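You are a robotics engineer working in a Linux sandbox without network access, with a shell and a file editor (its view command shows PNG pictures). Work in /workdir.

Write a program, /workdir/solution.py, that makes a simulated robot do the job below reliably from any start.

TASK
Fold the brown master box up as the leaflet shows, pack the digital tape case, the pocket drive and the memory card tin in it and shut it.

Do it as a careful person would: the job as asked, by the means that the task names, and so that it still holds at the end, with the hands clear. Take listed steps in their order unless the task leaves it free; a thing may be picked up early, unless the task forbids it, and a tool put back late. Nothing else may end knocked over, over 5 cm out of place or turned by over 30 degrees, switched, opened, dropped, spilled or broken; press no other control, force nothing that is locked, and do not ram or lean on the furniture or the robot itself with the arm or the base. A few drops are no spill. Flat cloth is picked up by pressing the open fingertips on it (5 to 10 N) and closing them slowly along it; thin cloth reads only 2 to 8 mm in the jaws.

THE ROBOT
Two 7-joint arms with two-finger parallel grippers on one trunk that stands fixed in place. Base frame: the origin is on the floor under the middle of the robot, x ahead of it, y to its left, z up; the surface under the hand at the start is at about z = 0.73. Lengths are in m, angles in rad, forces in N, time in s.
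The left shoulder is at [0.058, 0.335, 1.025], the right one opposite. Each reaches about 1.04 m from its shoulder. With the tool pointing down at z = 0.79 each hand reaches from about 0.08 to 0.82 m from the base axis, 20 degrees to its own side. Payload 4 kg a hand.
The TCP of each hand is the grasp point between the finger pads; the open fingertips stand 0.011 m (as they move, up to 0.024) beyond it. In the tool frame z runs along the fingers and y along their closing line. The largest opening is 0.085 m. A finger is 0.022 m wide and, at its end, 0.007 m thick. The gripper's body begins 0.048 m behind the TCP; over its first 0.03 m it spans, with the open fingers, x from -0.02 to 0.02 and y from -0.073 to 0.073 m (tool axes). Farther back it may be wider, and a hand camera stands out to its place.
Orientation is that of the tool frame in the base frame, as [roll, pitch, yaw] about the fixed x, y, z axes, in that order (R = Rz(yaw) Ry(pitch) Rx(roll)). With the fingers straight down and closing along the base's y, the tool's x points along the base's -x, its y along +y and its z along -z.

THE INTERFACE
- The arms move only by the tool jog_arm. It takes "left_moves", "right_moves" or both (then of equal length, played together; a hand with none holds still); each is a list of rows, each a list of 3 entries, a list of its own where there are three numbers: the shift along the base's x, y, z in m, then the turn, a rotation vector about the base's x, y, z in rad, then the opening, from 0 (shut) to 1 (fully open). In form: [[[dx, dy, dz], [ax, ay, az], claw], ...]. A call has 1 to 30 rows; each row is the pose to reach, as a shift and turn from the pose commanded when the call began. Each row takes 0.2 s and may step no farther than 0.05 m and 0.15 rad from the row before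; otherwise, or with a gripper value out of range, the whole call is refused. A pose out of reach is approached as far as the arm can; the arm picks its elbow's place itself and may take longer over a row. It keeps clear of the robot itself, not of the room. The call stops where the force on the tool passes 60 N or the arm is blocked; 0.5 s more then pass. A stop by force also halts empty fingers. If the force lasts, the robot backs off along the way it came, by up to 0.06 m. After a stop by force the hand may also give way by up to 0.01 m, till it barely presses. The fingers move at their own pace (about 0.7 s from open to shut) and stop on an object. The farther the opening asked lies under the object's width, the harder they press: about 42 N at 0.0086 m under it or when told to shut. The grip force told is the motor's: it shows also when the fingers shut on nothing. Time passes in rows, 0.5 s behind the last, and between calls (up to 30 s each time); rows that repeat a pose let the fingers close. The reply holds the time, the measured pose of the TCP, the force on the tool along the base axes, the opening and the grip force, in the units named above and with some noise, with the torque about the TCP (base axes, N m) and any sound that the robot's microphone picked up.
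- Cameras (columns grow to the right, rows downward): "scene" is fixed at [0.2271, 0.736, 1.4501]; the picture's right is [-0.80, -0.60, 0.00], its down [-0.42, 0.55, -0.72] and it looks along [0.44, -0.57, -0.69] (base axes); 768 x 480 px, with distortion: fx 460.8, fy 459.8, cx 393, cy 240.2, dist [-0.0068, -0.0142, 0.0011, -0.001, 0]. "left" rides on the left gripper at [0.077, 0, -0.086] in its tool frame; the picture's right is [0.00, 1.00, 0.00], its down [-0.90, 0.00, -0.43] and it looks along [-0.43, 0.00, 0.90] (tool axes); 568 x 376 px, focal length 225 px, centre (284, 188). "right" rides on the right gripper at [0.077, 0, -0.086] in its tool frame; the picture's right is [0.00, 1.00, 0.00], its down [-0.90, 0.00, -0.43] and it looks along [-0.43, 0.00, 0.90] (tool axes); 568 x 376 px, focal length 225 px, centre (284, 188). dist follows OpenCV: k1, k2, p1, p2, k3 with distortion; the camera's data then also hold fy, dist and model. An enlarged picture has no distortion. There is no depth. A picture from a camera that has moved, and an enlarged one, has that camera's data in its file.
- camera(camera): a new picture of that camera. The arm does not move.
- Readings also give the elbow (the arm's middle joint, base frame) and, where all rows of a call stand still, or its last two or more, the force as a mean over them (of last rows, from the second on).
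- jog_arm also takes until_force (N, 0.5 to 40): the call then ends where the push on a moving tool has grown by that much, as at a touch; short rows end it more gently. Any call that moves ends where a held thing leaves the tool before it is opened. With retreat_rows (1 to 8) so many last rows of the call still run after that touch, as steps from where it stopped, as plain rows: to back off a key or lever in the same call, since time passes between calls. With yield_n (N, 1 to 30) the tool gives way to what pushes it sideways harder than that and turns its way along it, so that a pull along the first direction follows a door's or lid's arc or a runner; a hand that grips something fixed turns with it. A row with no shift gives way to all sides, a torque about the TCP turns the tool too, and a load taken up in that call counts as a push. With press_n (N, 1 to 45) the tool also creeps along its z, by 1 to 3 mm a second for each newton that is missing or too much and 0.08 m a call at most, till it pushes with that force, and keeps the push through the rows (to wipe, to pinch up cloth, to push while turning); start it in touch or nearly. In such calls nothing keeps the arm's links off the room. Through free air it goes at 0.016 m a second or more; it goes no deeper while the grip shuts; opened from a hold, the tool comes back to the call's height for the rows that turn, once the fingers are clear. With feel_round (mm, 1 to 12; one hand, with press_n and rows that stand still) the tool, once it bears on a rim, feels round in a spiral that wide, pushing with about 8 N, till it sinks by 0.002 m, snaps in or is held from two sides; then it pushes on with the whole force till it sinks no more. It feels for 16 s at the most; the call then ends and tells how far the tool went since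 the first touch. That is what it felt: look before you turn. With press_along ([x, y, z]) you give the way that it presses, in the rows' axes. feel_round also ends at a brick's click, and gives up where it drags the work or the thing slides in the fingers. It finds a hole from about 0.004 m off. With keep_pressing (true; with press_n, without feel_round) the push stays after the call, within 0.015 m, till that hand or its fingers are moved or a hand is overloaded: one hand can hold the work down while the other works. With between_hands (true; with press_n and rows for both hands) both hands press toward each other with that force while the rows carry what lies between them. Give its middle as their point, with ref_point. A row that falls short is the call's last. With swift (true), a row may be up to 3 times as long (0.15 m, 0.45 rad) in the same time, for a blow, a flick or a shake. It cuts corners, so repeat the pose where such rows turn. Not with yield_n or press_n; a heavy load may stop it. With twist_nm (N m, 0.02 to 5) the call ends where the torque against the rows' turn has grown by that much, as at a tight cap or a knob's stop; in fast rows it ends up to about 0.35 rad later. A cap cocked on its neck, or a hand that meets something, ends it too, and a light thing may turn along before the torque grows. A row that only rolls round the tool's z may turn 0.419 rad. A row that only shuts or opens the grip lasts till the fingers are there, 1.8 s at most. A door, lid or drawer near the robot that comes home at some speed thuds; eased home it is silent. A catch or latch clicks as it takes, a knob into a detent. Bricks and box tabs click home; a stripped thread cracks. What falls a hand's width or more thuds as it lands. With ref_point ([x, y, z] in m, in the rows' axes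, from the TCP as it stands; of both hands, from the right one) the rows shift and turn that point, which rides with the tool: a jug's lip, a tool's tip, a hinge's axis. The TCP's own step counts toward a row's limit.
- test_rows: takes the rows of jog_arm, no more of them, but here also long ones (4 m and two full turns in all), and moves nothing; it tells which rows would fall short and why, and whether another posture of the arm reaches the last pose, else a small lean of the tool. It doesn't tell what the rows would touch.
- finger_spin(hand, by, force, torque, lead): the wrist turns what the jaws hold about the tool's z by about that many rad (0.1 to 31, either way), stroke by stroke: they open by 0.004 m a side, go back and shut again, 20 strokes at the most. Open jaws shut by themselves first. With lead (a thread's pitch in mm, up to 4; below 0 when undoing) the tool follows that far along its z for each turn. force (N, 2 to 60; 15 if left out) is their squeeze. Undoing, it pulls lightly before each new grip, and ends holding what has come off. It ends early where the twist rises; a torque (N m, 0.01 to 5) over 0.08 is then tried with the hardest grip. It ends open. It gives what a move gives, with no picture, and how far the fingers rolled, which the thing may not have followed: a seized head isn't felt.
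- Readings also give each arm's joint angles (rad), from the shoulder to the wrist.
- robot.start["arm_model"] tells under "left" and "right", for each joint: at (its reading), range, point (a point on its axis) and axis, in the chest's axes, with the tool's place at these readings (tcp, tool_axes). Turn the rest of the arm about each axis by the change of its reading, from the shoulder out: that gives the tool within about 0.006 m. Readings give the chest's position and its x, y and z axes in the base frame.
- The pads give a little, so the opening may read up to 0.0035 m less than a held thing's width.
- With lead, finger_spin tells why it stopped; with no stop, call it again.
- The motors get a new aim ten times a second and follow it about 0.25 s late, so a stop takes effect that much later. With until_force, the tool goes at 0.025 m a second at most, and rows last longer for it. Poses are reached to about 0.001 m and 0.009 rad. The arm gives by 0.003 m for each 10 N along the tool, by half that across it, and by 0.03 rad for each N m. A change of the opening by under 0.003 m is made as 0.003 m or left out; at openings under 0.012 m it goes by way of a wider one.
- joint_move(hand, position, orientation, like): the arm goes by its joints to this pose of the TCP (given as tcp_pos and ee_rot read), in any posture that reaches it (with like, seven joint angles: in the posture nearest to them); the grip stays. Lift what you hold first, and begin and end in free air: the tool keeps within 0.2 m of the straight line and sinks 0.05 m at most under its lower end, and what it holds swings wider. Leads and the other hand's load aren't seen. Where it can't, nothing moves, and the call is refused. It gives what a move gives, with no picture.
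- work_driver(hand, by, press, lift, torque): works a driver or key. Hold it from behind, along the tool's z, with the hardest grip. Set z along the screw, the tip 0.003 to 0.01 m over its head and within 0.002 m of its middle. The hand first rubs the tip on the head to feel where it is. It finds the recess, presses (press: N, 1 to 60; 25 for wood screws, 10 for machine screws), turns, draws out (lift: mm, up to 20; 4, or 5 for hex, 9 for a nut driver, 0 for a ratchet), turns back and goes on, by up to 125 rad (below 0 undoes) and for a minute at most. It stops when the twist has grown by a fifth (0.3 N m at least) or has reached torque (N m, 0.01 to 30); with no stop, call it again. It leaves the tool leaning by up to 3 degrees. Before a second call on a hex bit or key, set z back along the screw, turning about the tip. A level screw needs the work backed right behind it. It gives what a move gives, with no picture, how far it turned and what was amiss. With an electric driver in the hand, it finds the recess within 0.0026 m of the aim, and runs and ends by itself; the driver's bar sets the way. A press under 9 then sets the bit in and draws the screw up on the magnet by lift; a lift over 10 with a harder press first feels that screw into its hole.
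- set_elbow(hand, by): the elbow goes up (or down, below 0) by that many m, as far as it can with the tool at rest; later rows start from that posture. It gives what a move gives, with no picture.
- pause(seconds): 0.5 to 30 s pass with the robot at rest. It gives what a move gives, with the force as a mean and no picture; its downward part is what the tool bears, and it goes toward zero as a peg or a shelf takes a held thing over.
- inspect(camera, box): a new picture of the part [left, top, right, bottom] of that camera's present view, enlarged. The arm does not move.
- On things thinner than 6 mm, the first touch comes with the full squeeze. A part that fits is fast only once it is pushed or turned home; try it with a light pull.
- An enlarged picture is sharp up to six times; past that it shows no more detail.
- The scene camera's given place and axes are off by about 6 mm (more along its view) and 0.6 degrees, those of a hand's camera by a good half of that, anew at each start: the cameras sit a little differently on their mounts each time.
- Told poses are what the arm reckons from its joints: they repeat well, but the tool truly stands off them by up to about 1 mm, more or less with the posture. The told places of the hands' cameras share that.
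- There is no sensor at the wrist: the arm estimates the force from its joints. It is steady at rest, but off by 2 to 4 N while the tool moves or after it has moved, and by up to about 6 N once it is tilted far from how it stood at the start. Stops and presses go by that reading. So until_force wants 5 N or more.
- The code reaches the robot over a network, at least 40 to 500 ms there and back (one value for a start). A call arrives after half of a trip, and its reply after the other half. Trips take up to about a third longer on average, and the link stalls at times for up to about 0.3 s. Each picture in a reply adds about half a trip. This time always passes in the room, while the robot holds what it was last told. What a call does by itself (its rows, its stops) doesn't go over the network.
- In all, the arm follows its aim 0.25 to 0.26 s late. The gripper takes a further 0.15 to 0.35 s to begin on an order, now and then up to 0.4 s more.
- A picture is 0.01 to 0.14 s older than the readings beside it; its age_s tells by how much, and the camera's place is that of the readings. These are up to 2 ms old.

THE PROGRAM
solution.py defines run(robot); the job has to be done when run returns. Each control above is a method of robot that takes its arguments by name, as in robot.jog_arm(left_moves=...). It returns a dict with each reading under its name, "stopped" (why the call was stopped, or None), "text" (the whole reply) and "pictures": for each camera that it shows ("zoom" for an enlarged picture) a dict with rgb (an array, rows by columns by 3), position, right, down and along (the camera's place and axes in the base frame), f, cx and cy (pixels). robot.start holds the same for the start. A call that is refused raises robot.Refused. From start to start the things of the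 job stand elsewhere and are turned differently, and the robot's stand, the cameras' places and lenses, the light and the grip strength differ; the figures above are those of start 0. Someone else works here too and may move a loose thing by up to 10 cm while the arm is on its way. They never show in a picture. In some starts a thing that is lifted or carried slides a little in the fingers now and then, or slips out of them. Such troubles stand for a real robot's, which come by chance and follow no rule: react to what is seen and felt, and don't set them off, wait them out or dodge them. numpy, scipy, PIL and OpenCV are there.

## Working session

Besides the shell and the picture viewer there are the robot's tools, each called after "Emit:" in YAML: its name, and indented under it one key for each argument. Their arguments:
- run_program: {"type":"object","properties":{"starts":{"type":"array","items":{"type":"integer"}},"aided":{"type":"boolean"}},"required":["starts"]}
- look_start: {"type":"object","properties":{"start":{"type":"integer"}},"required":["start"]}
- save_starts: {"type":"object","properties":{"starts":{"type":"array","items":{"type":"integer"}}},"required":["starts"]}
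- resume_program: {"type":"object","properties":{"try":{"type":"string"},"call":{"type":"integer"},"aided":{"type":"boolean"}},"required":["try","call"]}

Start 0 reads:
time_s: 0.0
left_tcp_pos: [0.5211, 0.2505, 1.017]
left_ee_rot: [3.141, 0.0, -3.142]
left_force: [-0.1, 0.1, 0.0]
left_ft_torque: [-0.01, -0.02, 0.0]
left_gripper_width: 0.0851
left_grasp_force: 0.1
left_joint angles: [-0.482, 0.686, -1.213, 1.415, 0.639, 1.471, 2.428]
left_elbow: [0.2881, 0.4599, 1.3541]
right_tcp_pos: [0.5105, -0.1857, 1.0026]
right_ee_rot: [3.14, 0.001, 3.141]
right_force: [0.1, 0.1, 0.0]
right_ft_torque: [-0.01, 0.0, -0.01]
right_gripper_width: 0.0851
right_grasp_force: 0.0
right_joint angles: [-0.19, 0.553, -0.824, 1.436, 0.408, 1.325, 2.484]
right_elbow: [0.2719, -0.3779, 1.3851]
chest position: [-0.0001, 0.0001, 1.0248]
chest axes: [[1.0, -0.0002, 0.0], [0.0002, 1.0, 0.0], [0.0, 0.0, 1.0]]
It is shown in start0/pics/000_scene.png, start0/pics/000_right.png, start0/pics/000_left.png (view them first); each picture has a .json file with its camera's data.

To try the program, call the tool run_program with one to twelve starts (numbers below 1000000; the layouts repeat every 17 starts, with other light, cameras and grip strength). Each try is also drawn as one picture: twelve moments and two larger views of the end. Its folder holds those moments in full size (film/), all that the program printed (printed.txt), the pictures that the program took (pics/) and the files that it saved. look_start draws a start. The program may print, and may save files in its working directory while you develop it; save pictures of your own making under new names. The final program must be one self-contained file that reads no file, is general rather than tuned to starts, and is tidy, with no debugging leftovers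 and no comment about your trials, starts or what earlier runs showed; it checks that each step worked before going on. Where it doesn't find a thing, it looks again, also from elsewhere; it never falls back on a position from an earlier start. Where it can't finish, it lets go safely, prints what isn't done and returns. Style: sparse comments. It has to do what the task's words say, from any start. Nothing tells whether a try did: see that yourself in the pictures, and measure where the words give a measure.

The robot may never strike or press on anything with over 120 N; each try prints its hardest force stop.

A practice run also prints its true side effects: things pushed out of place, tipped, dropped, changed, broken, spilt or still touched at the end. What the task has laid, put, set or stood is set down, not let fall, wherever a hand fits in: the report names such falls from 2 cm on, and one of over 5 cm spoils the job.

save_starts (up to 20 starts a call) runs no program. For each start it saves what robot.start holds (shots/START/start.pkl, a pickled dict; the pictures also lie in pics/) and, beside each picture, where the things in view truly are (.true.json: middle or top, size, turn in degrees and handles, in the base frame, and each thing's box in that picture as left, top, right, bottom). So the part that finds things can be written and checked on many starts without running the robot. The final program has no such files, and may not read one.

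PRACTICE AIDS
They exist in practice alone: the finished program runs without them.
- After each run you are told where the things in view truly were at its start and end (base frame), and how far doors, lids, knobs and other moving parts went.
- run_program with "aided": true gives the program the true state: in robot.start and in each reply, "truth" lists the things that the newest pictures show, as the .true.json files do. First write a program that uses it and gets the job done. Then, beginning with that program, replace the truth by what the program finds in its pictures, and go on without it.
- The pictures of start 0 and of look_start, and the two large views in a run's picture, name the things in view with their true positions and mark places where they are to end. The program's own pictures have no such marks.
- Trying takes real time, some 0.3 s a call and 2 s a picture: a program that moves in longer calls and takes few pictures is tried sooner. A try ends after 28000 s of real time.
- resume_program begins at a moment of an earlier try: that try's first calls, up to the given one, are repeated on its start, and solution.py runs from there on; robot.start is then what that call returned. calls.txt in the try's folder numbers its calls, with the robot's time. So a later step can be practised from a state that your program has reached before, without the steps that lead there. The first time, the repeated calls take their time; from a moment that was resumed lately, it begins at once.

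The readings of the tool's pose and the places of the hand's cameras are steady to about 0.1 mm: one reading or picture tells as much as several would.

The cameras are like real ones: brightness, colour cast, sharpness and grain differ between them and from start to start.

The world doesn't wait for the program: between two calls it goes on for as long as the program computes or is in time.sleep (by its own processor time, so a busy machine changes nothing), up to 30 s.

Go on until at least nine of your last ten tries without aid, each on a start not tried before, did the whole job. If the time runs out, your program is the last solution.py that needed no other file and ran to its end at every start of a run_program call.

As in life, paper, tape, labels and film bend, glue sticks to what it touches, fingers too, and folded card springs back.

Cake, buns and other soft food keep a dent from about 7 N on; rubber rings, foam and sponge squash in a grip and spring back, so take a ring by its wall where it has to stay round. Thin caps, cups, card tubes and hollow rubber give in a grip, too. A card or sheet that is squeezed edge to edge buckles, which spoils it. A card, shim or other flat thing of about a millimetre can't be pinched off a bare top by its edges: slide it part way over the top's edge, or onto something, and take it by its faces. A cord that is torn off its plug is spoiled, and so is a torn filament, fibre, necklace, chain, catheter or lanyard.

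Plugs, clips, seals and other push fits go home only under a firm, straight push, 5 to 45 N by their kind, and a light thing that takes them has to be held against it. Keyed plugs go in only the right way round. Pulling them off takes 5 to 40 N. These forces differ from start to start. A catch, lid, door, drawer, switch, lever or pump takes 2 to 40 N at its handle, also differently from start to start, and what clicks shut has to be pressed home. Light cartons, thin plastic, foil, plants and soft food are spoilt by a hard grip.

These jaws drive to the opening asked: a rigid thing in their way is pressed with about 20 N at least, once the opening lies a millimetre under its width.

```bash
cd /workdir; ls -laR . | head -50; cat start0/pics/*.json; nproc; free -g; python3 --version
```

```text
.:
total 16
drwxr-xr-x  4 agent agent 4096 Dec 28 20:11 .
drwxr-xr-x 22 root  root  4096 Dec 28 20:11 ..
drwxr-xr-x  2 agent agent 4096 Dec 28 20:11 pics
drwxr-xr-x  3 agent agent 4096 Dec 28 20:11 start0

./pics:
total 8
drwxr-xr-x 2 agent agent 4096 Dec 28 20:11 .
drwxr-xr-x 4 agent agent 4096 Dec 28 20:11 ..

./start0:
total 12
drwxr-xr-x 3 agent agent 4096 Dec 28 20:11 .
drwxr-xr-x 4 agent agent 4096 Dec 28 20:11 ..
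drwxr-xr-x 2 agent agent 4096 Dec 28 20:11 pics

./start0/pics:
total 1076
drwxr-xr-x 2 agent agent   4096 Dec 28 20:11 .
drwxr-xr-x 3 agent agent   4096 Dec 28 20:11 ..
-rw-r--r-- 1 agent agent    195 Jan  1  1970 000_left.json
-rw-r--r-- 1 agent agent 287361 Jan  1  1970 000_left.png
-rw-r--r-- 1 agent agent    196 Jan  1  1970 000_right.json
-rw-r--r-- 1 agent agent 252724 Jan  1  1970 000_right.png
-rw-r--r-- 1 agent agent    277 Jan  1  1970 000_scene.json
-rw-r--r-- 1 agent agent 534664 Jan  1  1970 000_scene.png
{"position": [0.4442, 0.2505, 1.1027], "right": [0.0003, 1.0, 0.0009], "down": [0.9021, -0.0006, 0.4313], "along": [0.4313, 0.0007, -0.9021], "f": 225.2, "cx": 284.0, "cy": 188.0, "age_s": 0.016}{"position": [0.4343, -0.1852, 1.0877], "right": [-0.0002, 1.0, 0.0032], "down": [0.9015, -0.0012, 0.4328], "along": [0.4328, 0.003, -0.9015], "f": 225.2, "cx": 284.0, "cy": 188.0, "age_s": 0.042}{"position": [0.2271, 0.736, 1.4501], "right": [-0.7963, -0.6049, 0.0], "down": [-0.4187, 0.5511, -0.7218], "along": [0.4366, -0.5748, -0.6921], "f": 460.8, "cx": 393.0, "cy": 240.2, "fy": 459.8, "dist": [-0.0068, -0.0142, 0.0011, -0.001, 0], "model": "radial", "age_s": 0.074}2
               total        used        free      shared  buff/cache   available
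Mem:               3           0           3           0           0           3
Swap:              0           0           0
Python 3.13.15
```

View /workdir/start0/pics/000_scene.png

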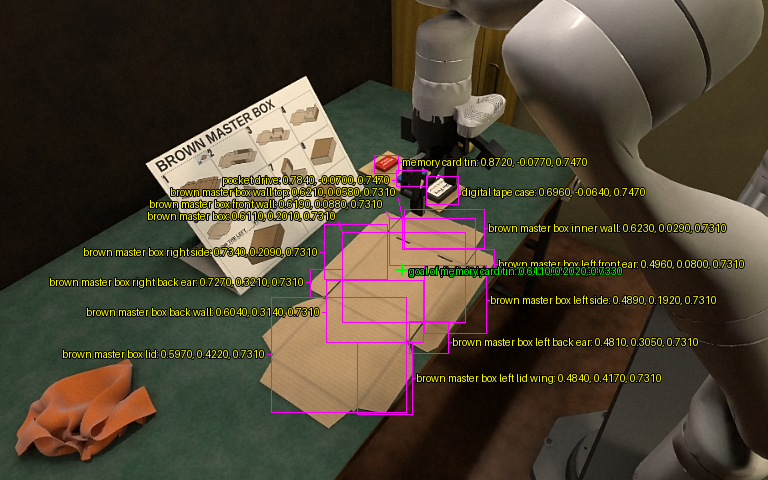

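View /workdir/start0/pics/000_right.png

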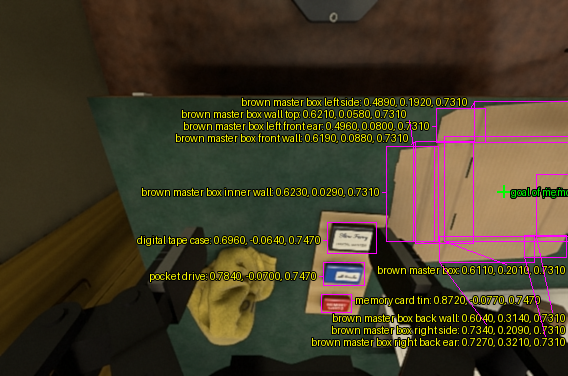

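View /workdir/start0/pics/000_left.png

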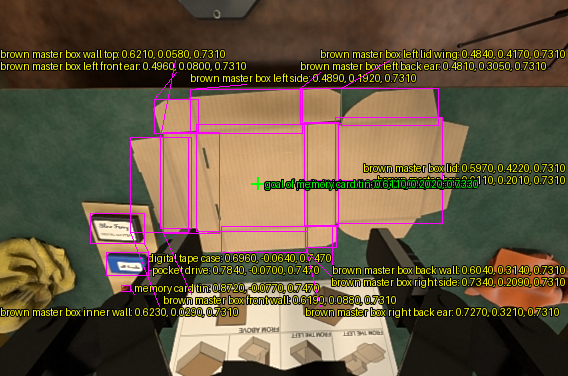

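Emit:
save_starts:
  starts: [0,1,2,3,4,5,6,7,8,9,10,11,12,13,14,15,16]

```text
shots/0: start.pkl, pics/000_scene.true.json, pics/000_right.true.json, pics/000_left.true.json
shots/1: start.pkl, pics/000_scene.true.json, pics/000_right.true.json, pics/000_left.true.json
shots/2: start.pkl, pics/000_scene.true.json, pics/000_right.true.json, pics/000_left.true.json
shots/3: start.pkl, pics/000_scene.true.json, pics/000_right.true.json, pics/000_left.true.json
shots/4: start.pkl, pics/000_scene.true.json, pics/000_right.true.json, pics/000_left.true.json
shots/5: start.pkl, pics/000_scene.true.json, pics/000_right.true.json, pics/000_left.true.json
shots/6: start.pkl, pics/000_scene.true.json, pics/000_right.true.json, pics/000_left.true.json
shots/7: start.pkl, pics/000_scene.true.json, pics/000_right.true.json, pics/000_left.true.json
shots/8: start.pkl, pics/000_scene.true.json, pics/000_right.true.json, pics/000_left.true.json
shots/9: start.pkl, pics/000_scene.true.json, pics/000_right.true.json, pics/000_left.true.json
shots/10: start.pkl, pics/000_scene.true.json, pics/000_right.true.json, pics/000_left.true.json
shots/11: start.pkl, pics/000_scene.true.json, pics/000_right.true.json, pics/000_left.true.json
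shots/12: start.pkl, pics/000_scene.true.json, pics/000_right.true.json, pics/000_left.true.json
shots/13: start.pkl, pics/000_scene.true.json, pics/000_right.true.json, pics/000_left.true.json
shots/14: start.pkl, pics/000_scene.true.json, pics/000_right.true.json, pics/000_left.true.json
shots/15: start.pkl, pics/000_scene.true.json, pics/000_right.true.json, pics/000_left.true.json
shots/16: start.pkl, pics/000_scene.true.json, pics/000_right.true.json, pics/000_left.true.json
```

```bash
cd /workdir; ls -R shots/0; cat shots/0/pics/000_scene.true.json; echo; cat shots/0/pics/000_left.true.json; python3 -c "
import pickle
d=pickle.load(open('shots/0/start.pkl','rb'))
for k,v in d.items():
    if k=='pictures':
        for c,p in v.items(): print(c,{a:(b.shape if a=='rgb' else b) for a,b in p.items()})
    else: print(k,':',v)
"; pip list 2>/dev/null
```

```text
shots/0:
pics
start.pkl

shots/0/pics:
000_left.json
000_left.png
000_left.true.json
000_right.json
000_right.png
000_right.true.json
000_scene.json
000_scene.png
000_scene.true.json
{"time_s": 0.0, "things": [{"name": "brown master box", "centre": [0.611, 0.201, 0.731], "size": [0.193, 0.173, 0.003], "yaw": 4.0, "tilt": 0, "foot_top_z": [0.73, 0.733], "box": [342, 232, 465, 322]}, {"name": "digital tape case", "centre": [0.696, -0.064, 0.747], "size": [0.08, 0.056, 0.016], "yaw": 86.0, "tilt": 0, "foot_top_z": [0.739, 0.755], "box": [426, 176, 458, 204]}, {"name": "brown master box inside", "top": [0.611, 0.202, 0.733], "size": [0.166, 0.136], "yaw": 4.0}, {"name": "pocket drive", "centre": [0.784, -0.07, 0.747], "size": [0.076, 0.048, 0.016], "yaw": 86.0, "tilt": 0, "foot_top_z": [0.739, 0.755], "box": [396, 170, 427, 186]}, {"name": "memory card tin", "centre": [0.872, -0.077, 0.747], "size": [0.06, 0.04,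 0.016], "yaw": 86.0, "tilt": 0, "foot_top_z": [0.739, 0.755], "box": [374, 155, 398, 173]}, {"name": "brown master box left side", "centre": [0.489, 0.192, 0.731], "moves": "turns", "axis": [-0.07, 1.0, 0.0], "pivot": [0.515, 0.194, 0.731], "now": 0.0, "shut_open": [90.0, 0.0], "box": [424, 265, 486, 333]}, {"name": "brown master box left back ear", "centre": [0.481, 0.305, 0.731], "handles": [[0.49, 0.328, 0.731]], "moves": "turns", "axis": [1.0, 0.07, 0.0], "pivot": [0.482, 0.275, 0.731], "now": 0.0, "shut_open": [90.0, 0.0], "box": [409, 321, 448, 353]}, {"name": "brown master box back wall", "centre": [0.604, 0.314, 0.731], "moves": "turns", "axis": [1.0, 0.07, 0.0], "pivot": [0.606, 0.287, 0.731], "now": -0.0, "shut_open": [90.0, 0.0], "box": [326, 280, 423, 342]}, {"name": "brown master box left lid wing", "centre": [0.484, 0.417, 0.731], "handles": [[0.467, 0.429, 0.731]], "moves": "turns", "axis": [-0.07, 1.0, 0.0], "pivot": [0.505, 0.415, 0.731], "now": 0.0, "shut_open": [90.0, 0.0], "box": [357, 342, 412, 414]}, {"name": "brown master box left front ear", "centre": [0.496, 0.08, 0.731], "handles": [[0.508, 0.058, 0.731]], "moves": "turns", "axis": [-1.0, -0.07, 0.0], "pivot": [0.494, 0.109, 0.731], "now": -0.0, "shut_open": [90.0, 0.0], "box": [465, 249, 494, 275]}, {"name": "brown master box lid", "centre": [0.597, 0.422, 0.731], "moves": "turns", "axis": [1.0, 0.07, 0.0], "pivot": [0.602, 0.34, 0.731], "now": 0.0, "shut_open": [90.0, 0.0], "box": [271, 297, 406, 412]}, {"name": "brown master box front wall", "centre": [0.619, 0.088, 0.731], "moves": "turns", "axis": [-1.0, -0.07, 0.0], "pivot": [0.617, 0.114, 0.731], "now": -0.0, "shut_open": [90.0, 0.0], "box": [389, 218, 475, 265]}, {"name": "brown master box wall top", "centre": [0.621, 0.058, 0.731], "moves":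 "turns", "axis": [-1.0, -0.07, 0.0], "pivot": [0.621, 0.061, 0.731], "now": -0.0, "shut_open": [90.0, 0.0], "box": [402, 218, 475, 249]}, {"name": "brown master box right side", "centre": [0.734, 0.209, 0.731], "moves": "turns", "axis": [0.07, -1.0, 0.0], "pivot": [0.708, 0.207, 0.731], "now": 0.0, "shut_open": [90.0, 0.0], "box": [324, 224, 387, 279]}, {"name": "brown master box right back ear", "centre": [0.727, 0.321, 0.731], "handles": [[0.721, 0.344, 0.731]], "moves": "turns", "axis": [1.0, 0.07, 0.0], "pivot": [0.729, 0.292, 0.731], "now": 0.0, "shut_open": [90.0, 0.0], "box": [310, 269, 342, 297]}, {"name": "brown master box inner wall", "centre": [0.623, 0.029, 0.731], "handles": [[0.624, 0.01, 0.731]], "moves": "turns", "axis": [-1.0, -0.07, 0.0], "pivot": [0.621, 0.055, 0.731], "now": -0.0, "shut_open": [90.0, 0.0], "box": [404, 209, 484, 248]}]}
{"time_s": 0.0, "things": [{"name": "brown master box", "centre": [0.611, 0.201, 0.731], "size": [0.193, 0.173, 0.003], "yaw": 4.0, "tilt": 0, "foot_top_z": [0.73, 0.733], "box": [196, 124, 307, 231]}, {"name": "digital tape case", "centre": [0.696, -0.064, 0.747], "size": [0.08, 0.056, 0.016], "yaw": 86.0, "tilt": 0, "foot_top_z": [0.739, 0.755], "box": [90, 213, 144, 243]}, {"name": "brown master box inside", "top": [0.611, 0.202, 0.733], "size": [0.166, 0.136], "yaw": 4.0}, {"name": "pocket drive", "centre": [0.784, -0.07, 0.747], "size": [0.076, 0.048, 0.016], "yaw": 86.0, "tilt": 0, "foot_top_z": [0.739, 0.755], "box": [106, 252, 148, 275]}, {"name": "memory card tin", "centre": [0.872, -0.077, 0.747], "size": [0.06, 0.04, 0.016], "yaw": 86.0, "tilt": 0, "foot_top_z": [0.739, 0.755], "box": [121, 285, 130, 291]}, {"name": "brown master box left side", "centre": [0.489, 0.192, 0.731], "moves": "turns", "axis": [-0.07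, 1.0, 0.0], "pivot": [0.515, 0.194, 0.731], "now": 0.0, "shut_open": [90.0, 0.0], "box": [190, 89, 302, 133]}, {"name": "brown master box left back ear", "centre": [0.481, 0.305, 0.731], "handles": [[0.49, 0.328, 0.731]], "moves": "turns", "axis": [1.0, 0.07, 0.0], "pivot": [0.482, 0.275, 0.731], "now": 0.0, "shut_open": [90.0, 0.0], "box": [300, 88, 341, 123]}, {"name": "brown master box back wall", "centre": [0.604, 0.314, 0.731], "moves": "turns", "axis": [1.0, 0.07, 0.0], "pivot": [0.606, 0.287, 0.731], "now": -0.0, "shut_open": [90.0, 0.0], "box": [304, 122, 338, 226]}, {"name": "brown master box left lid wing", "centre": [0.484, 0.417, 0.731], "handles": [[0.467, 0.429, 0.731]], "moves": "turns", "axis": [-0.07, 1.0, 0.0], "pivot": [0.505, 0.415, 0.731], "now": 0.0, "shut_open": [90.0, 0.0], "box": [341, 88, 438, 125]}, {"name": "brown master box left front ear", "centre": [0.496, 0.08, 0.731], "handles": [[0.508, 0.058, 0.731]], "moves": "turns", "axis": [-1.0, -0.07, 0.0], "pivot": [0.494, 0.109, 0.731], "now": -0.0, "shut_open": [90.0, 0.0], "box": [154, 99, 198, 133]}, {"name": "brown master box lid", "centre": [0.597, 0.422, 0.731], "moves": "turns", "axis": [1.0, 0.07, 0.0], "pivot": [0.602, 0.34, 0.731], "now": 0.0, "shut_open": [90.0, 0.0], "box": [335, 117, 442, 223]}, {"name": "brown master box front wall", "centre": [0.619, 0.088, 0.731], "moves": "turns", "axis": [-1.0, -0.07, 0.0], "pivot": [0.617, 0.114, 0.731], "now": -0.0, "shut_open": [90.0, 0.0], "box": [163, 132, 219, 233]}, {"name": "brown master box wall top", "centre": [0.621, 0.058, 0.731], "moves": "turns", "axis": [-1.0, -0.07, 0.0], "pivot": [0.621, 0.061, 0.731], "now": -0.0, "shut_open": [90.0, 0.0], "box": [160, 137, 191, 228]}, {"name": "brown master box right side", "centre": [0.734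, 0.209, 0.731], "moves": "turns", "axis": [0.07, -1.0, 0.0], "pivot": [0.708, 0.207, 0.731], "now": 0.0, "shut_open": [90.0, 0.0], "box": [221, 226, 307, 252]}, {"name": "brown master box right back ear", "centre": [0.727, 0.321, 0.731], "handles": [[0.721, 0.344, 0.731]], "moves": "turns", "axis": [1.0, 0.07, 0.0], "pivot": [0.729, 0.292, 0.731], "now": 0.0, "shut_open": [90.0, 0.0], "box": [305, 225, 336, 247]}, {"name": "brown master box inner wall", "centre": [0.623, 0.029, 0.731], "handles": [[0.624, 0.01, 0.731]], "moves": "turns", "axis": [-1.0, -0.07, 0.0], "pivot": [0.621, 0.055, 0.731], "now": -0.0, "shut_open": [90.0, 0.0], "box": [130, 137, 188, 232]}]}stopped : None
text : time_s: 0.0
left_tcp_pos: [0.5211, 0.2505, 1.017]
left_ee_rot: [3.141, 0.0, -3.142]
left_force: [-0.1, 0.1, 0.0]
left_ft_torque: [-0.01, -0.02, 0.0]
left_gripper_width: 0.0851
left_grasp_force: 0.1
left_joint angles: [-0.482, 0.686, -1.213, 1.415, 0.639, 1.471, 2.428]
left_elbow: [0.2881, 0.4599, 1.3541]
right_tcp_pos: [0.5105, -0.1857, 1.0026]
right_ee_rot: [3.14, 0.001, 3.141]
right_force: [0.1, 0.1, 0.0]
right_ft_torque: [-0.01, 0.0, -0.01]
right_gripper_width: 0.0851
right_grasp_force: 0.0
right_joint angles: [-0.19, 0.553, -0.824, 1.436, 0.408, 1.325, 2.484]
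right_elbow: [0.2719, -0.3779, 1.3851]
chest position: [-0.0001, 0.0001, 1.0248]
chest axes: [[1.0, -0.0002, 0.0], [0.0002, 1.0, 0.0], [0.0, 0.0, 1.0]]
time_s : 0.0
left_tcp_pos : [0.5211, 0.2505, 1.017]
left_ee_rot : [3.141, 0.0, -3.142]
left_force : [-0.1, 0.1, 0.0]
left_ft_torque : [-0.01, -0.02, 0.0]
left_gripper_width : 0.0851
left_grasp_force : 0.1
left_joint angles : [-0.482, 0.686, -1.213, 1.415, 0.639, 1.471, 2.428]
left_elbow : [0.2881, 0.4599, 1.3541]
right_tcp_pos : [0.5105, -0.1857, 1.0026]
right_ee_rot : [3.14, 0.001, 3.141]
right_force : [0.1, 0.1, 0.0]
right_ft_torque : [-0.01, 0.0, -0.01]
right_gripper_width : 0.0851
right_grasp_force : 0.0
right_joint angles : [-0.19, 0.553, -0.824, 1.436, 0.408, 1.325, 2.484]
right_elbow : [0.2719, -0.3779, 1.3851]
chest position : [-0.0001, 0.0001, 1.0248]
chest axes : [[1.0, -0.0002, 0.0], [0.0002, 1.0, 0.0], [0.0, 0.0, 1.0]]
scene {'position': array([0.2271, 0.736 , 1.4501]), 'right': array([-0.7963, -0.6049,  0.    ]), 'down': array([-0.4187,  0.5511, -0.7218]), 'along': array([ 0.4366, -0.5748, -0.6921]), 'f': 460.8, 'cx': 393.0, 'cy': 240.2, 'fy': 459.8, 'dist': array([-0.0068, -0.0142,  0.0011, -0.001 ,  0.    ]), 'model': 'radial', 'age_s': 0.074, 'rgb': (480, 768, 3)}
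right {'position': array([ 0.4343, -0.1852,  1.0877]), 'right': array([-2.0e-04,  1.0e+00,  3.2e-03]), 'down': array([ 0.9015, -0.0012,  0.4328]), 'along': array([ 0.4328,  0.003 , -0.9015]), 'f': 225.2, 'cx': 284.0, 'cy': 188.0, 'age_s': 0.042, 'rgb': (376, 568, 3)}
left {'position': array([0.4442, 0.2505, 1.1027]), 'right': array([3.e-04, 1.e+00, 9.e-04]), 'down': array([ 9.021e-01, -6.000e-04,  4.313e-01]), 'along': array([ 4.313e-01,  7.000e-04, -9.021e-01]), 'f': 225.2, 'cx': 284.0, 'cy': 188.0, 'age_s': 0.016, 'rgb': (376, 568, 3)}
arm_model : {'left': {'at': [-0.48136, 0.68661, -1.2137, 1.41581, 0.63949, 1.47079, 2.42775], 'range': [[-3.05433, 3.05433], [-2.19911, 2.19911], [-3.05433, 3.05433], [0.03491, 2.53073], [-3.05433, 3.05433], [-2.04204, 2.04204], [-3.05433, 3.05433]], 'point': [[0.06, 0.33, -0.1284], [0.0575, 0.3348, 0.0], [0.1728, 0.4022, 0.1627], [0.2879, 0.4598, 0.3292], [0.4416, 0.3199, 0.3123], [0.5211, 0.2507, 0.3017], [0.5211, 0.2506, 0.1343]], 'axis': [[0.0, 0.0, -1.0], [-0.463, 0.8863, 0.0], [0.5618, 0.2935, 0.7734], [0.4805, 0.6453, -0.5939], [0.7521, -0.6515, -0.0995], [0.6548, 0.7558, -0.0001], [0.0002, -0.0002, -1.0]], 'slides': [False, False, False, False, False, False, False], 'tcp': [0.5211, 0.2505, -0.0078], 'tool_axes': [[-1.0, 0.0, -0.0002], [0.0, 1.0, -0.0002], [0.0002, -0.0002, -1.0]]}, 'right': {'at': [-0.18954, 0.55344, -0.82414, 1.43693, 0.40806, 1.3254, 2.48448], 'range': [[-3.05433, 3.05433], [-2.19911, 2.19911], [-3.05433, 3.05433], [0.03491, 2.53073], [-3.05433, 3.05433], [-2.04204, 2.04204], [-3.05433, 3.05433]], 'point': [[0.06, -0.33, -0.1284], [0.059, -0.3353, 0.0], [0.1664, -0.3624, 0.179], [0.2719, -0.3782, 0.3604], [0.4289, -0.2495, 0.3128], [0.5102, -0.1865, 0.2873], [0.5104, -0.186, 0.1199]], 'axis': [[0.0, 0.0, 1.0],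 [0.1883, 0.9821, 0.0], [-0.5162, 0.099, -0.8508], [-0.4853, 0.7847, 0.3857], [-0.7683, -0.5933, 0.2403], [-0.6111, 0.7916, 0.0005], [-0.0018, -0.0021, 1.0]], 'slides': [False, False, False, False, False, False, False], 'tcp': [0.5106, -0.1857, -0.0222], 'tool_axes': [[-1.0, -0.0003, -0.0018], [-0.0003, 1.0, 0.0021], [0.0018, 0.0021, -1.0]]}}
```

View /workdir/shots/0/pics/000_scene.png

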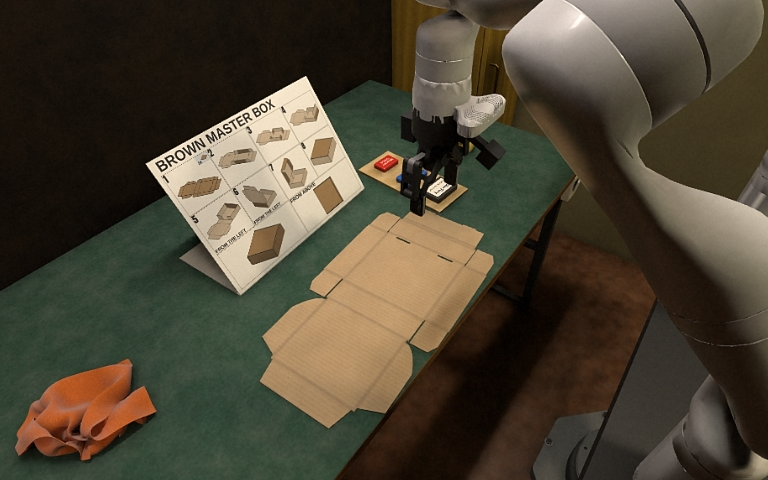

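View /workdir/shots/0/pics/000_left.png

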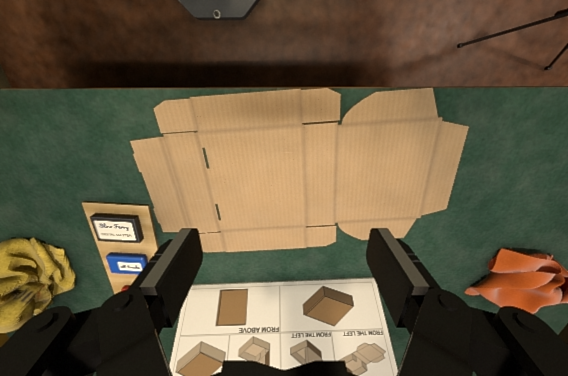

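```bash
cd /workdir; mkdir -p v; python3 -c "
from PIL import Image
import json
for cam in ['scene','left']:
  for k,rng in enumerate([range(0,9),range(9,17)]):
    ims=[Image.open(f'shots/{i}/pics/000_{cam}.png') for i in rng]
    w,h=ims[0].size
    s=640/w
    W,H=int(w*s),int(h*s)
    m=Image.new('RGB',(W*3,H*3))
    for j,im in enumerate(ims): m.paste(im.resize((W,H)),((j%3)*W,(j//3)*H))
    m.save(f'v/all_{cam}{k}.png')
for i in range(17):
    t={}
    for cam in ['scene','left','right']:
        for x in json.load(open(f'shots/{i}/pics/000_{cam}.true.json'))['things']: t[x['name']]=x
    print(i)
    for n,x in t.items():
        if 'size' in x: print('   ',n,x.get('centre',x.get('top')),x['size'],x['yaw'],x.get('foot_top_z'))
    print('   ',[n.replace('brown master box ','') for n in t if 'size' not in t[n]])
"
```

```text
0
    brown master box [0.611, 0.201, 0.731] [0.193, 0.173, 0.003] 4.0 [0.73, 0.733]
    digital tape case [0.696, -0.064, 0.747] [0.08, 0.056, 0.016] 86.0 [0.739, 0.755]
    brown master box inside [0.611, 0.202, 0.733] [0.166, 0.136] 4.0 None
    pocket drive [0.784, -0.07, 0.747] [0.076, 0.048, 0.016] 86.0 [0.739, 0.755]
    memory card tin [0.872, -0.077, 0.747] [0.06, 0.04, 0.016] 86.0 [0.739, 0.755]
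    ['left side', 'left back ear', 'back wall', 'left lid wing', 'left front ear', 'lid', 'front wall', 'wall top', 'right side', 'right back ear', 'inner wall']
1
    brown master box [0.62, 0.192, 0.731] [0.193, 0.173, 0.003] 1.0 [0.73, 0.733]
    digital tape case [0.686, -0.133, 0.747] [0.08, 0.056, 0.016] -92.0 [0.739, 0.755]
    brown master box inside [0.62, 0.193, 0.733] [0.166, 0.136] 1.0 None
    pocket drive [0.598, -0.129, 0.747] [0.076, 0.048, 0.016] -92.0 [0.739, 0.755]
    memory card tin [0.51, -0.125, 0.747] [0.06, 0.04, 0.016] -92.0 [0.739, 0.755]
    masters board [0.598, -0.129, 0.734] [0.12, 0.27, 0.009] -92.0 [0.73, 0.739]
    ['left side', 'left back ear', 'left front ear', 'back wall', 'front wall', 'wall top', 'left lid wing', 'inner wall', 'right side', 'lid']
2
    brown master box [0.515, 0.08, 0.731] [0.193, 0.173, 0.003] -26.0 [0.73, 0.733]
    digital tape case [0.421, -0.223, 0.747] [0.08, 0.056, 0.016] 90.0 [0.739, 0.755]
    brown master box inside [0.516, 0.082, 0.733] [0.166, 0.136] -26.0 None
    pocket drive [0.509, -0.223, 0.747] [0.076, 0.048, 0.016] 90.0 [0.739, 0.755]
    memory card tin [0.597, -0.224, 0.747] [0.06, 0.04, 0.016] 90.0 [0.739, 0.755]
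    ['back wall', 'left side', 'right side', 'left back ear', 'right back ear', 'front wall', 'lid', 'wall top', 'left front ear', 'right front ear', 'left lid wing']
3
    brown master box [0.624, 0.218, 0.731] [0.193, 0.173, 0.003] 8.0 [0.73, 0.733]
    digital tape case [0.494, -0.068, 0.747] [0.08, 0.056, 0.016] 85.0 [0.739, 0.755]
    brown master box inside [0.624, 0.219, 0.733] [0.166, 0.136] 8.0 None
    pocket drive [0.581, -0.076, 0.747] [0.076, 0.048, 0.016] 85.0 [0.739, 0.755]
    memory card tin [0.669, -0.084, 0.747] [0.06, 0.04, 0.016] 85.0 [0.739, 0.755]
    masters board [0.581, -0.076, 0.734] [0.12, 0.27, 0.009] 85.0 [0.73, 0.739]
    ['left side', 'left front ear', 'left back ear', 'front wall', 'back wall', 'inner wall', 'wall top', 'yellow choir t-shirt', 'left lid wing', 'right side']
4
    brown master box [0.649, 0.087, 0.731] [0.193, 0.173, 0.003] 6.0 [0.73, 0.733]
    digital tape case [0.648, -0.186, 0.747] [0.08, 0.056, 0.016] 81.0 [0.739, 0.755]
    brown master box inside [0.648, 0.089, 0.733] [0.166, 0.136] 6.0 None
    pocket drive [0.734, -0.2, 0.747] [0.076, 0.048, 0.016] 81.0 [0.739, 0.755]
    memory card tin [0.821, -0.214, 0.747] [0.06, 0.04, 0.016] 81.0 [0.739, 0.755]
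    masters board [0.734, -0.2, 0.734] [0.12, 0.27, 0.009] 81.0 [0.73, 0.739]
    ['left back ear', 'left lid wing', 'left side', 'back wall', 'left front ear', 'inner wall', 'lid', 'wall top', 'front wall', 'lid flap']
5
    brown master box [0.593, 0.266, 0.731] [0.193, 0.173, 0.003] 13.0 [0.73, 0.733]
    digital tape case [0.53, -0.238, 0.747] [0.08, 0.056, 0.016] -169.0 [0.739, 0.755]
    brown master box inside [0.593, 0.268, 0.733] [0.166, 0.136] 13.0 None
    pocket drive [0.514, -0.152, 0.747] [0.076, 0.048, 0.016] -169.0 [0.739, 0.755]
    memory card tin [0.498, -0.065, 0.747] [0.06, 0.04, 0.016] -169.0 [0.739, 0.755]
    masters board [0.514, -0.152, 0.734] [0.12, 0.27, 0.009] -169.0 [0.73, 0.739]
    ['back wall', 'lid', 'right back ear', 'left back ear', 'right lid wing', 'left lid wing', 'right side', 'left side', 'lid flap', 'front wall']
6
    brown master box [0.66, 0.211, 0.731] [0.193, 0.173, 0.003] 20.0 [0.73, 0.733]
    digital tape case [0.524, -0.097, 0.747] [0.08, 0.056, 0.016] 88.0 [0.739, 0.755]
    brown master box inside [0.66, 0.213, 0.733] [0.166, 0.136] 20.0 None
    pocket drive [0.612, -0.1, 0.747] [0.076, 0.048, 0.016] 88.0 [0.739, 0.755]
    memory card tin [0.7, -0.103, 0.747] [0.06, 0.04, 0.016] 88.0 [0.739, 0.755]
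    masters board [0.612, -0.1, 0.734] [0.12, 0.27, 0.009] 88.0 [0.73, 0.739]
    ['left back ear', 'left side', 'left lid wing', 'left front ear', 'back wall', 'lid', 'inner wall', 'wall top', 'front wall', 'lid flap']
7
    brown master box [0.609, 0.173, 0.731] [0.193, 0.173, 0.003] 6.0 [0.73, 0.733]
    digital tape case [0.59, -0.176, 0.747] [0.08, 0.056, 0.016] 89.0 [0.739, 0.755]
    brown master box inside [0.609, 0.175, 0.733] [0.166, 0.136] 6.0 None
    pocket drive [0.678, -0.177, 0.747] [0.076, 0.048, 0.016] 89.0 [0.739, 0.755]
    memory card tin [0.766, -0.178, 0.747] [0.06, 0.04, 0.016] 89.0 [0.739, 0.755]
    masters board [0.678, -0.177, 0.734] [0.12, 0.27, 0.009] 89.0 [0.73, 0.739]
    ['left side', 'left back ear', 'left front ear', 'back wall', 'front wall', 'wall top', 'inner wall', 'left lid wing', 'right side', 'lid']
8
    brown master box [0.485, 0.13, 0.731] [0.193, 0.173, 0.003] -3.0 [0.73, 0.733]
    digital tape case [0.68, -0.143, 0.747] [0.08, 0.056, 0.016] -82.0 [0.739, 0.755]
    brown master box inside [0.485, 0.131, 0.733] [0.166, 0.136] -3.0 None
    pocket drive [0.593, -0.156, 0.747] [0.076, 0.048, 0.016] -82.0 [0.739, 0.755]
    memory card tin [0.506, -0.169, 0.747] [0.06, 0.04, 0.016] -82.0 [0.739, 0.755]
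    ['back wall', 'right back ear', 'right side', 'left back ear', 'lid', 'left side', 'right lid wing', 'front wall', 'left lid wing', 'right front ear', 'wall top']
9
    brown master box [0.639, 0.256, 0.731] [0.193, 0.173, 0.003] 32.0 [0.73, 0.733]
    digital tape case [0.85, -0.024, 0.747] [0.08, 0.056, 0.016] -74.0 [0.739, 0.755]
    brown master box inside [0.639, 0.257, 0.733] [0.166, 0.136] 32.0 None
    pocket drive [0.765, -0.048, 0.747] [0.076, 0.048, 0.016] -74.0 [0.739, 0.755]
    memory card tin [0.68, -0.072, 0.747] [0.06, 0.04, 0.016] -74.0 [0.739, 0.755]
    masters board [0.765, -0.048, 0.734] [0.12, 0.27, 0.009] -74.0 [0.73, 0.739]
    ['left back ear', 'left side', 'back wall', 'left lid wing', 'lid', 'left front ear', 'yellow choir t-shirt', 'front wall', 'right back ear', 'wall top']
10
    brown master box [0.601, 0.247, 0.731] [0.193, 0.173, 0.003] -31.0 [0.73, 0.733]
    digital tape case [0.573, -0.197, 0.747] [0.08, 0.056, 0.016] -171.0 [0.739, 0.755]
    brown master box inside [0.602, 0.249, 0.733] [0.166, 0.136] -31.0 None
    pocket drive [0.56, -0.11, 0.747] [0.076, 0.048, 0.016] -171.0 [0.739, 0.755]
    memory card tin [0.546, -0.023, 0.747] [0.06, 0.04, 0.016] -171.0 [0.739, 0.755]
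    masters board [0.56, -0.11, 0.734] [0.12, 0.27, 0.009] -171.0 [0.73, 0.739]
    ['left side', 'left front ear', 'front wall', 'wall top', 'left back ear', 'inner wall', 'back wall', 'right side', 'right front ear', 'right back ear']
11
    brown master box [0.479, 0.116, 0.731] [0.193, 0.173, 0.003] 1.0 [0.73, 0.733]
    digital tape case [0.769, -0.197, 0.747] [0.08, 0.056, 0.016] -93.0 [0.739, 0.755]
    brown master box inside [0.479, 0.117, 0.733] [0.166, 0.136] 1.0 None
    pocket drive [0.681, -0.192, 0.747] [0.076, 0.048, 0.016] -93.0 [0.739, 0.755]
    memory card tin [0.593, -0.187, 0.747] [0.06, 0.04, 0.016] -93.0 [0.739, 0.755]
    masters board [0.681, -0.192, 0.734] [0.12, 0.27, 0.009] -93.0 [0.73, 0.739]
    ['left side', 'front wall', 'back wall', 'wall top', 'left front ear', 'left back ear', 'right side', 'inner wall', 'right front ear', 'right back ear']
12
    brown master box [0.664, 0.245, 0.731] [0.193, 0.173, 0.003] 10.0 [0.73, 0.733]
    digital tape case [0.753, -0.083, 0.747] [0.08, 0.056, 0.016] -87.0 [0.739, 0.755]
    brown master box inside [0.664, 0.247, 0.733] [0.166, 0.136] 10.0 None
    pocket drive [0.665, -0.088, 0.747] [0.076, 0.048, 0.016] -87.0 [0.739, 0.755]
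    memory card tin [0.577, -0.093, 0.747] [0.06, 0.04, 0.016] -87.0 [0.739, 0.755]
    masters board [0.665, -0.088, 0.734] [0.12, 0.27, 0.009] -87.0 [0.73, 0.739]
    ['left back ear', 'left side', 'left lid wing', 'left front ear', 'back wall', 'lid', 'front wall', 'inner wall', 'wall top', 'yellow choir t-shirt']
13
    brown master box [0.591, 0.088, 0.731] [0.193, 0.173, 0.003] 0.0 [0.73, 0.733]
    digital tape case [0.784, -0.189, 0.747] [0.08, 0.056, 0.016] -86.0 [0.739, 0.755]
    brown master box inside [0.591, 0.09, 0.733] [0.166, 0.136] 0.0 None
    pocket drive [0.697, -0.194, 0.747] [0.076, 0.048, 0.016] -86.0 [0.739, 0.755]
    memory card tin [0.609, -0.2, 0.747] [0.06, 0.04, 0.016] -86.0 [0.739, 0.755]
    masters board [0.697, -0.194, 0.734] [0.12, 0.27, 0.009] -86.0 [0.73, 0.739]
    ['left back ear', 'left lid wing', 'back wall', 'lid', 'left side', 'lid flap', 'right back ear', 'inner wall', 'right lid wing', 'left front ear']
14
    brown master box [0.632, 0.234, 0.731] [0.193, 0.173, 0.003] 20.0 [0.73, 0.733]
    digital tape case [0.572, -0.064, 0.747] [0.08, 0.056, 0.016] 95.0 [0.739, 0.755]
    brown master box inside [0.632, 0.236, 0.733] [0.166, 0.136] 20.0 None
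    pocket drive [0.66, -0.057, 0.747] [0.076, 0.048, 0.016] 95.0 [0.739, 0.755]
    memory card tin [0.747, -0.049, 0.747] [0.06, 0.04, 0.016] 95.0 [0.739, 0.755]
    masters board [0.66, -0.057, 0.734] [0.12, 0.27, 0.009] 95.0 [0.73, 0.739]
    ['left front ear', 'left back ear', 'back wall', 'left lid wing', 'left side', 'lid', 'inner wall', 'wall top', 'front wall', 'yellow choir t-shirt']
15
    brown master box [0.566, 0.31, 0.731] [0.193, 0.173, 0.003] 30.0 [0.73, 0.733]
    digital tape case [0.685, -0.071, 0.747] [0.08, 0.056, 0.016] -106.0 [0.739, 0.755]
    brown master box inside [0.565, 0.311, 0.733] [0.166, 0.136] 30.0 None
    pocket drive [0.6, -0.047, 0.747] [0.076, 0.048, 0.016] -106.0 [0.739, 0.755]
    memory card tin [0.515, -0.023, 0.747] [0.06, 0.04, 0.016] -106.0 [0.739, 0.755]
    masters board [0.6, -0.047, 0.734] [0.12, 0.27, 0.009] -106.0 [0.73, 0.739]
    ['back wall', 'left side', 'left back ear', 'right side', 'front wall', 'right back ear', 'left front ear', 'wall top', 'lid', 'right front ear']
16
    brown master box [0.562, 0.14, 0.731] [0.193, 0.173, 0.003] 10.0 [0.73, 0.733]
    digital tape case [0.582, -0.15, 0.747] [0.08, 0.056, 0.016] 100.0 [0.739, 0.755]
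    brown master box inside [0.562, 0.141, 0.733] [0.166, 0.136] 10.0 None
    pocket drive [0.669, -0.134, 0.747] [0.076, 0.048, 0.016] 100.0 [0.739, 0.755]
    memory card tin [0.755, -0.118, 0.747] [0.06, 0.04, 0.016] 100.0 [0.739, 0.755]
    masters board [0.669, -0.134, 0.734] [0.12, 0.27, 0.009] 100.0 [0.73, 0.739]
    ['back wall', 'left back ear', 'left side', 'lid', 'inner wall', 'left lid wing', 'right back ear', 'left front ear', 'wall top', 'right side']
```

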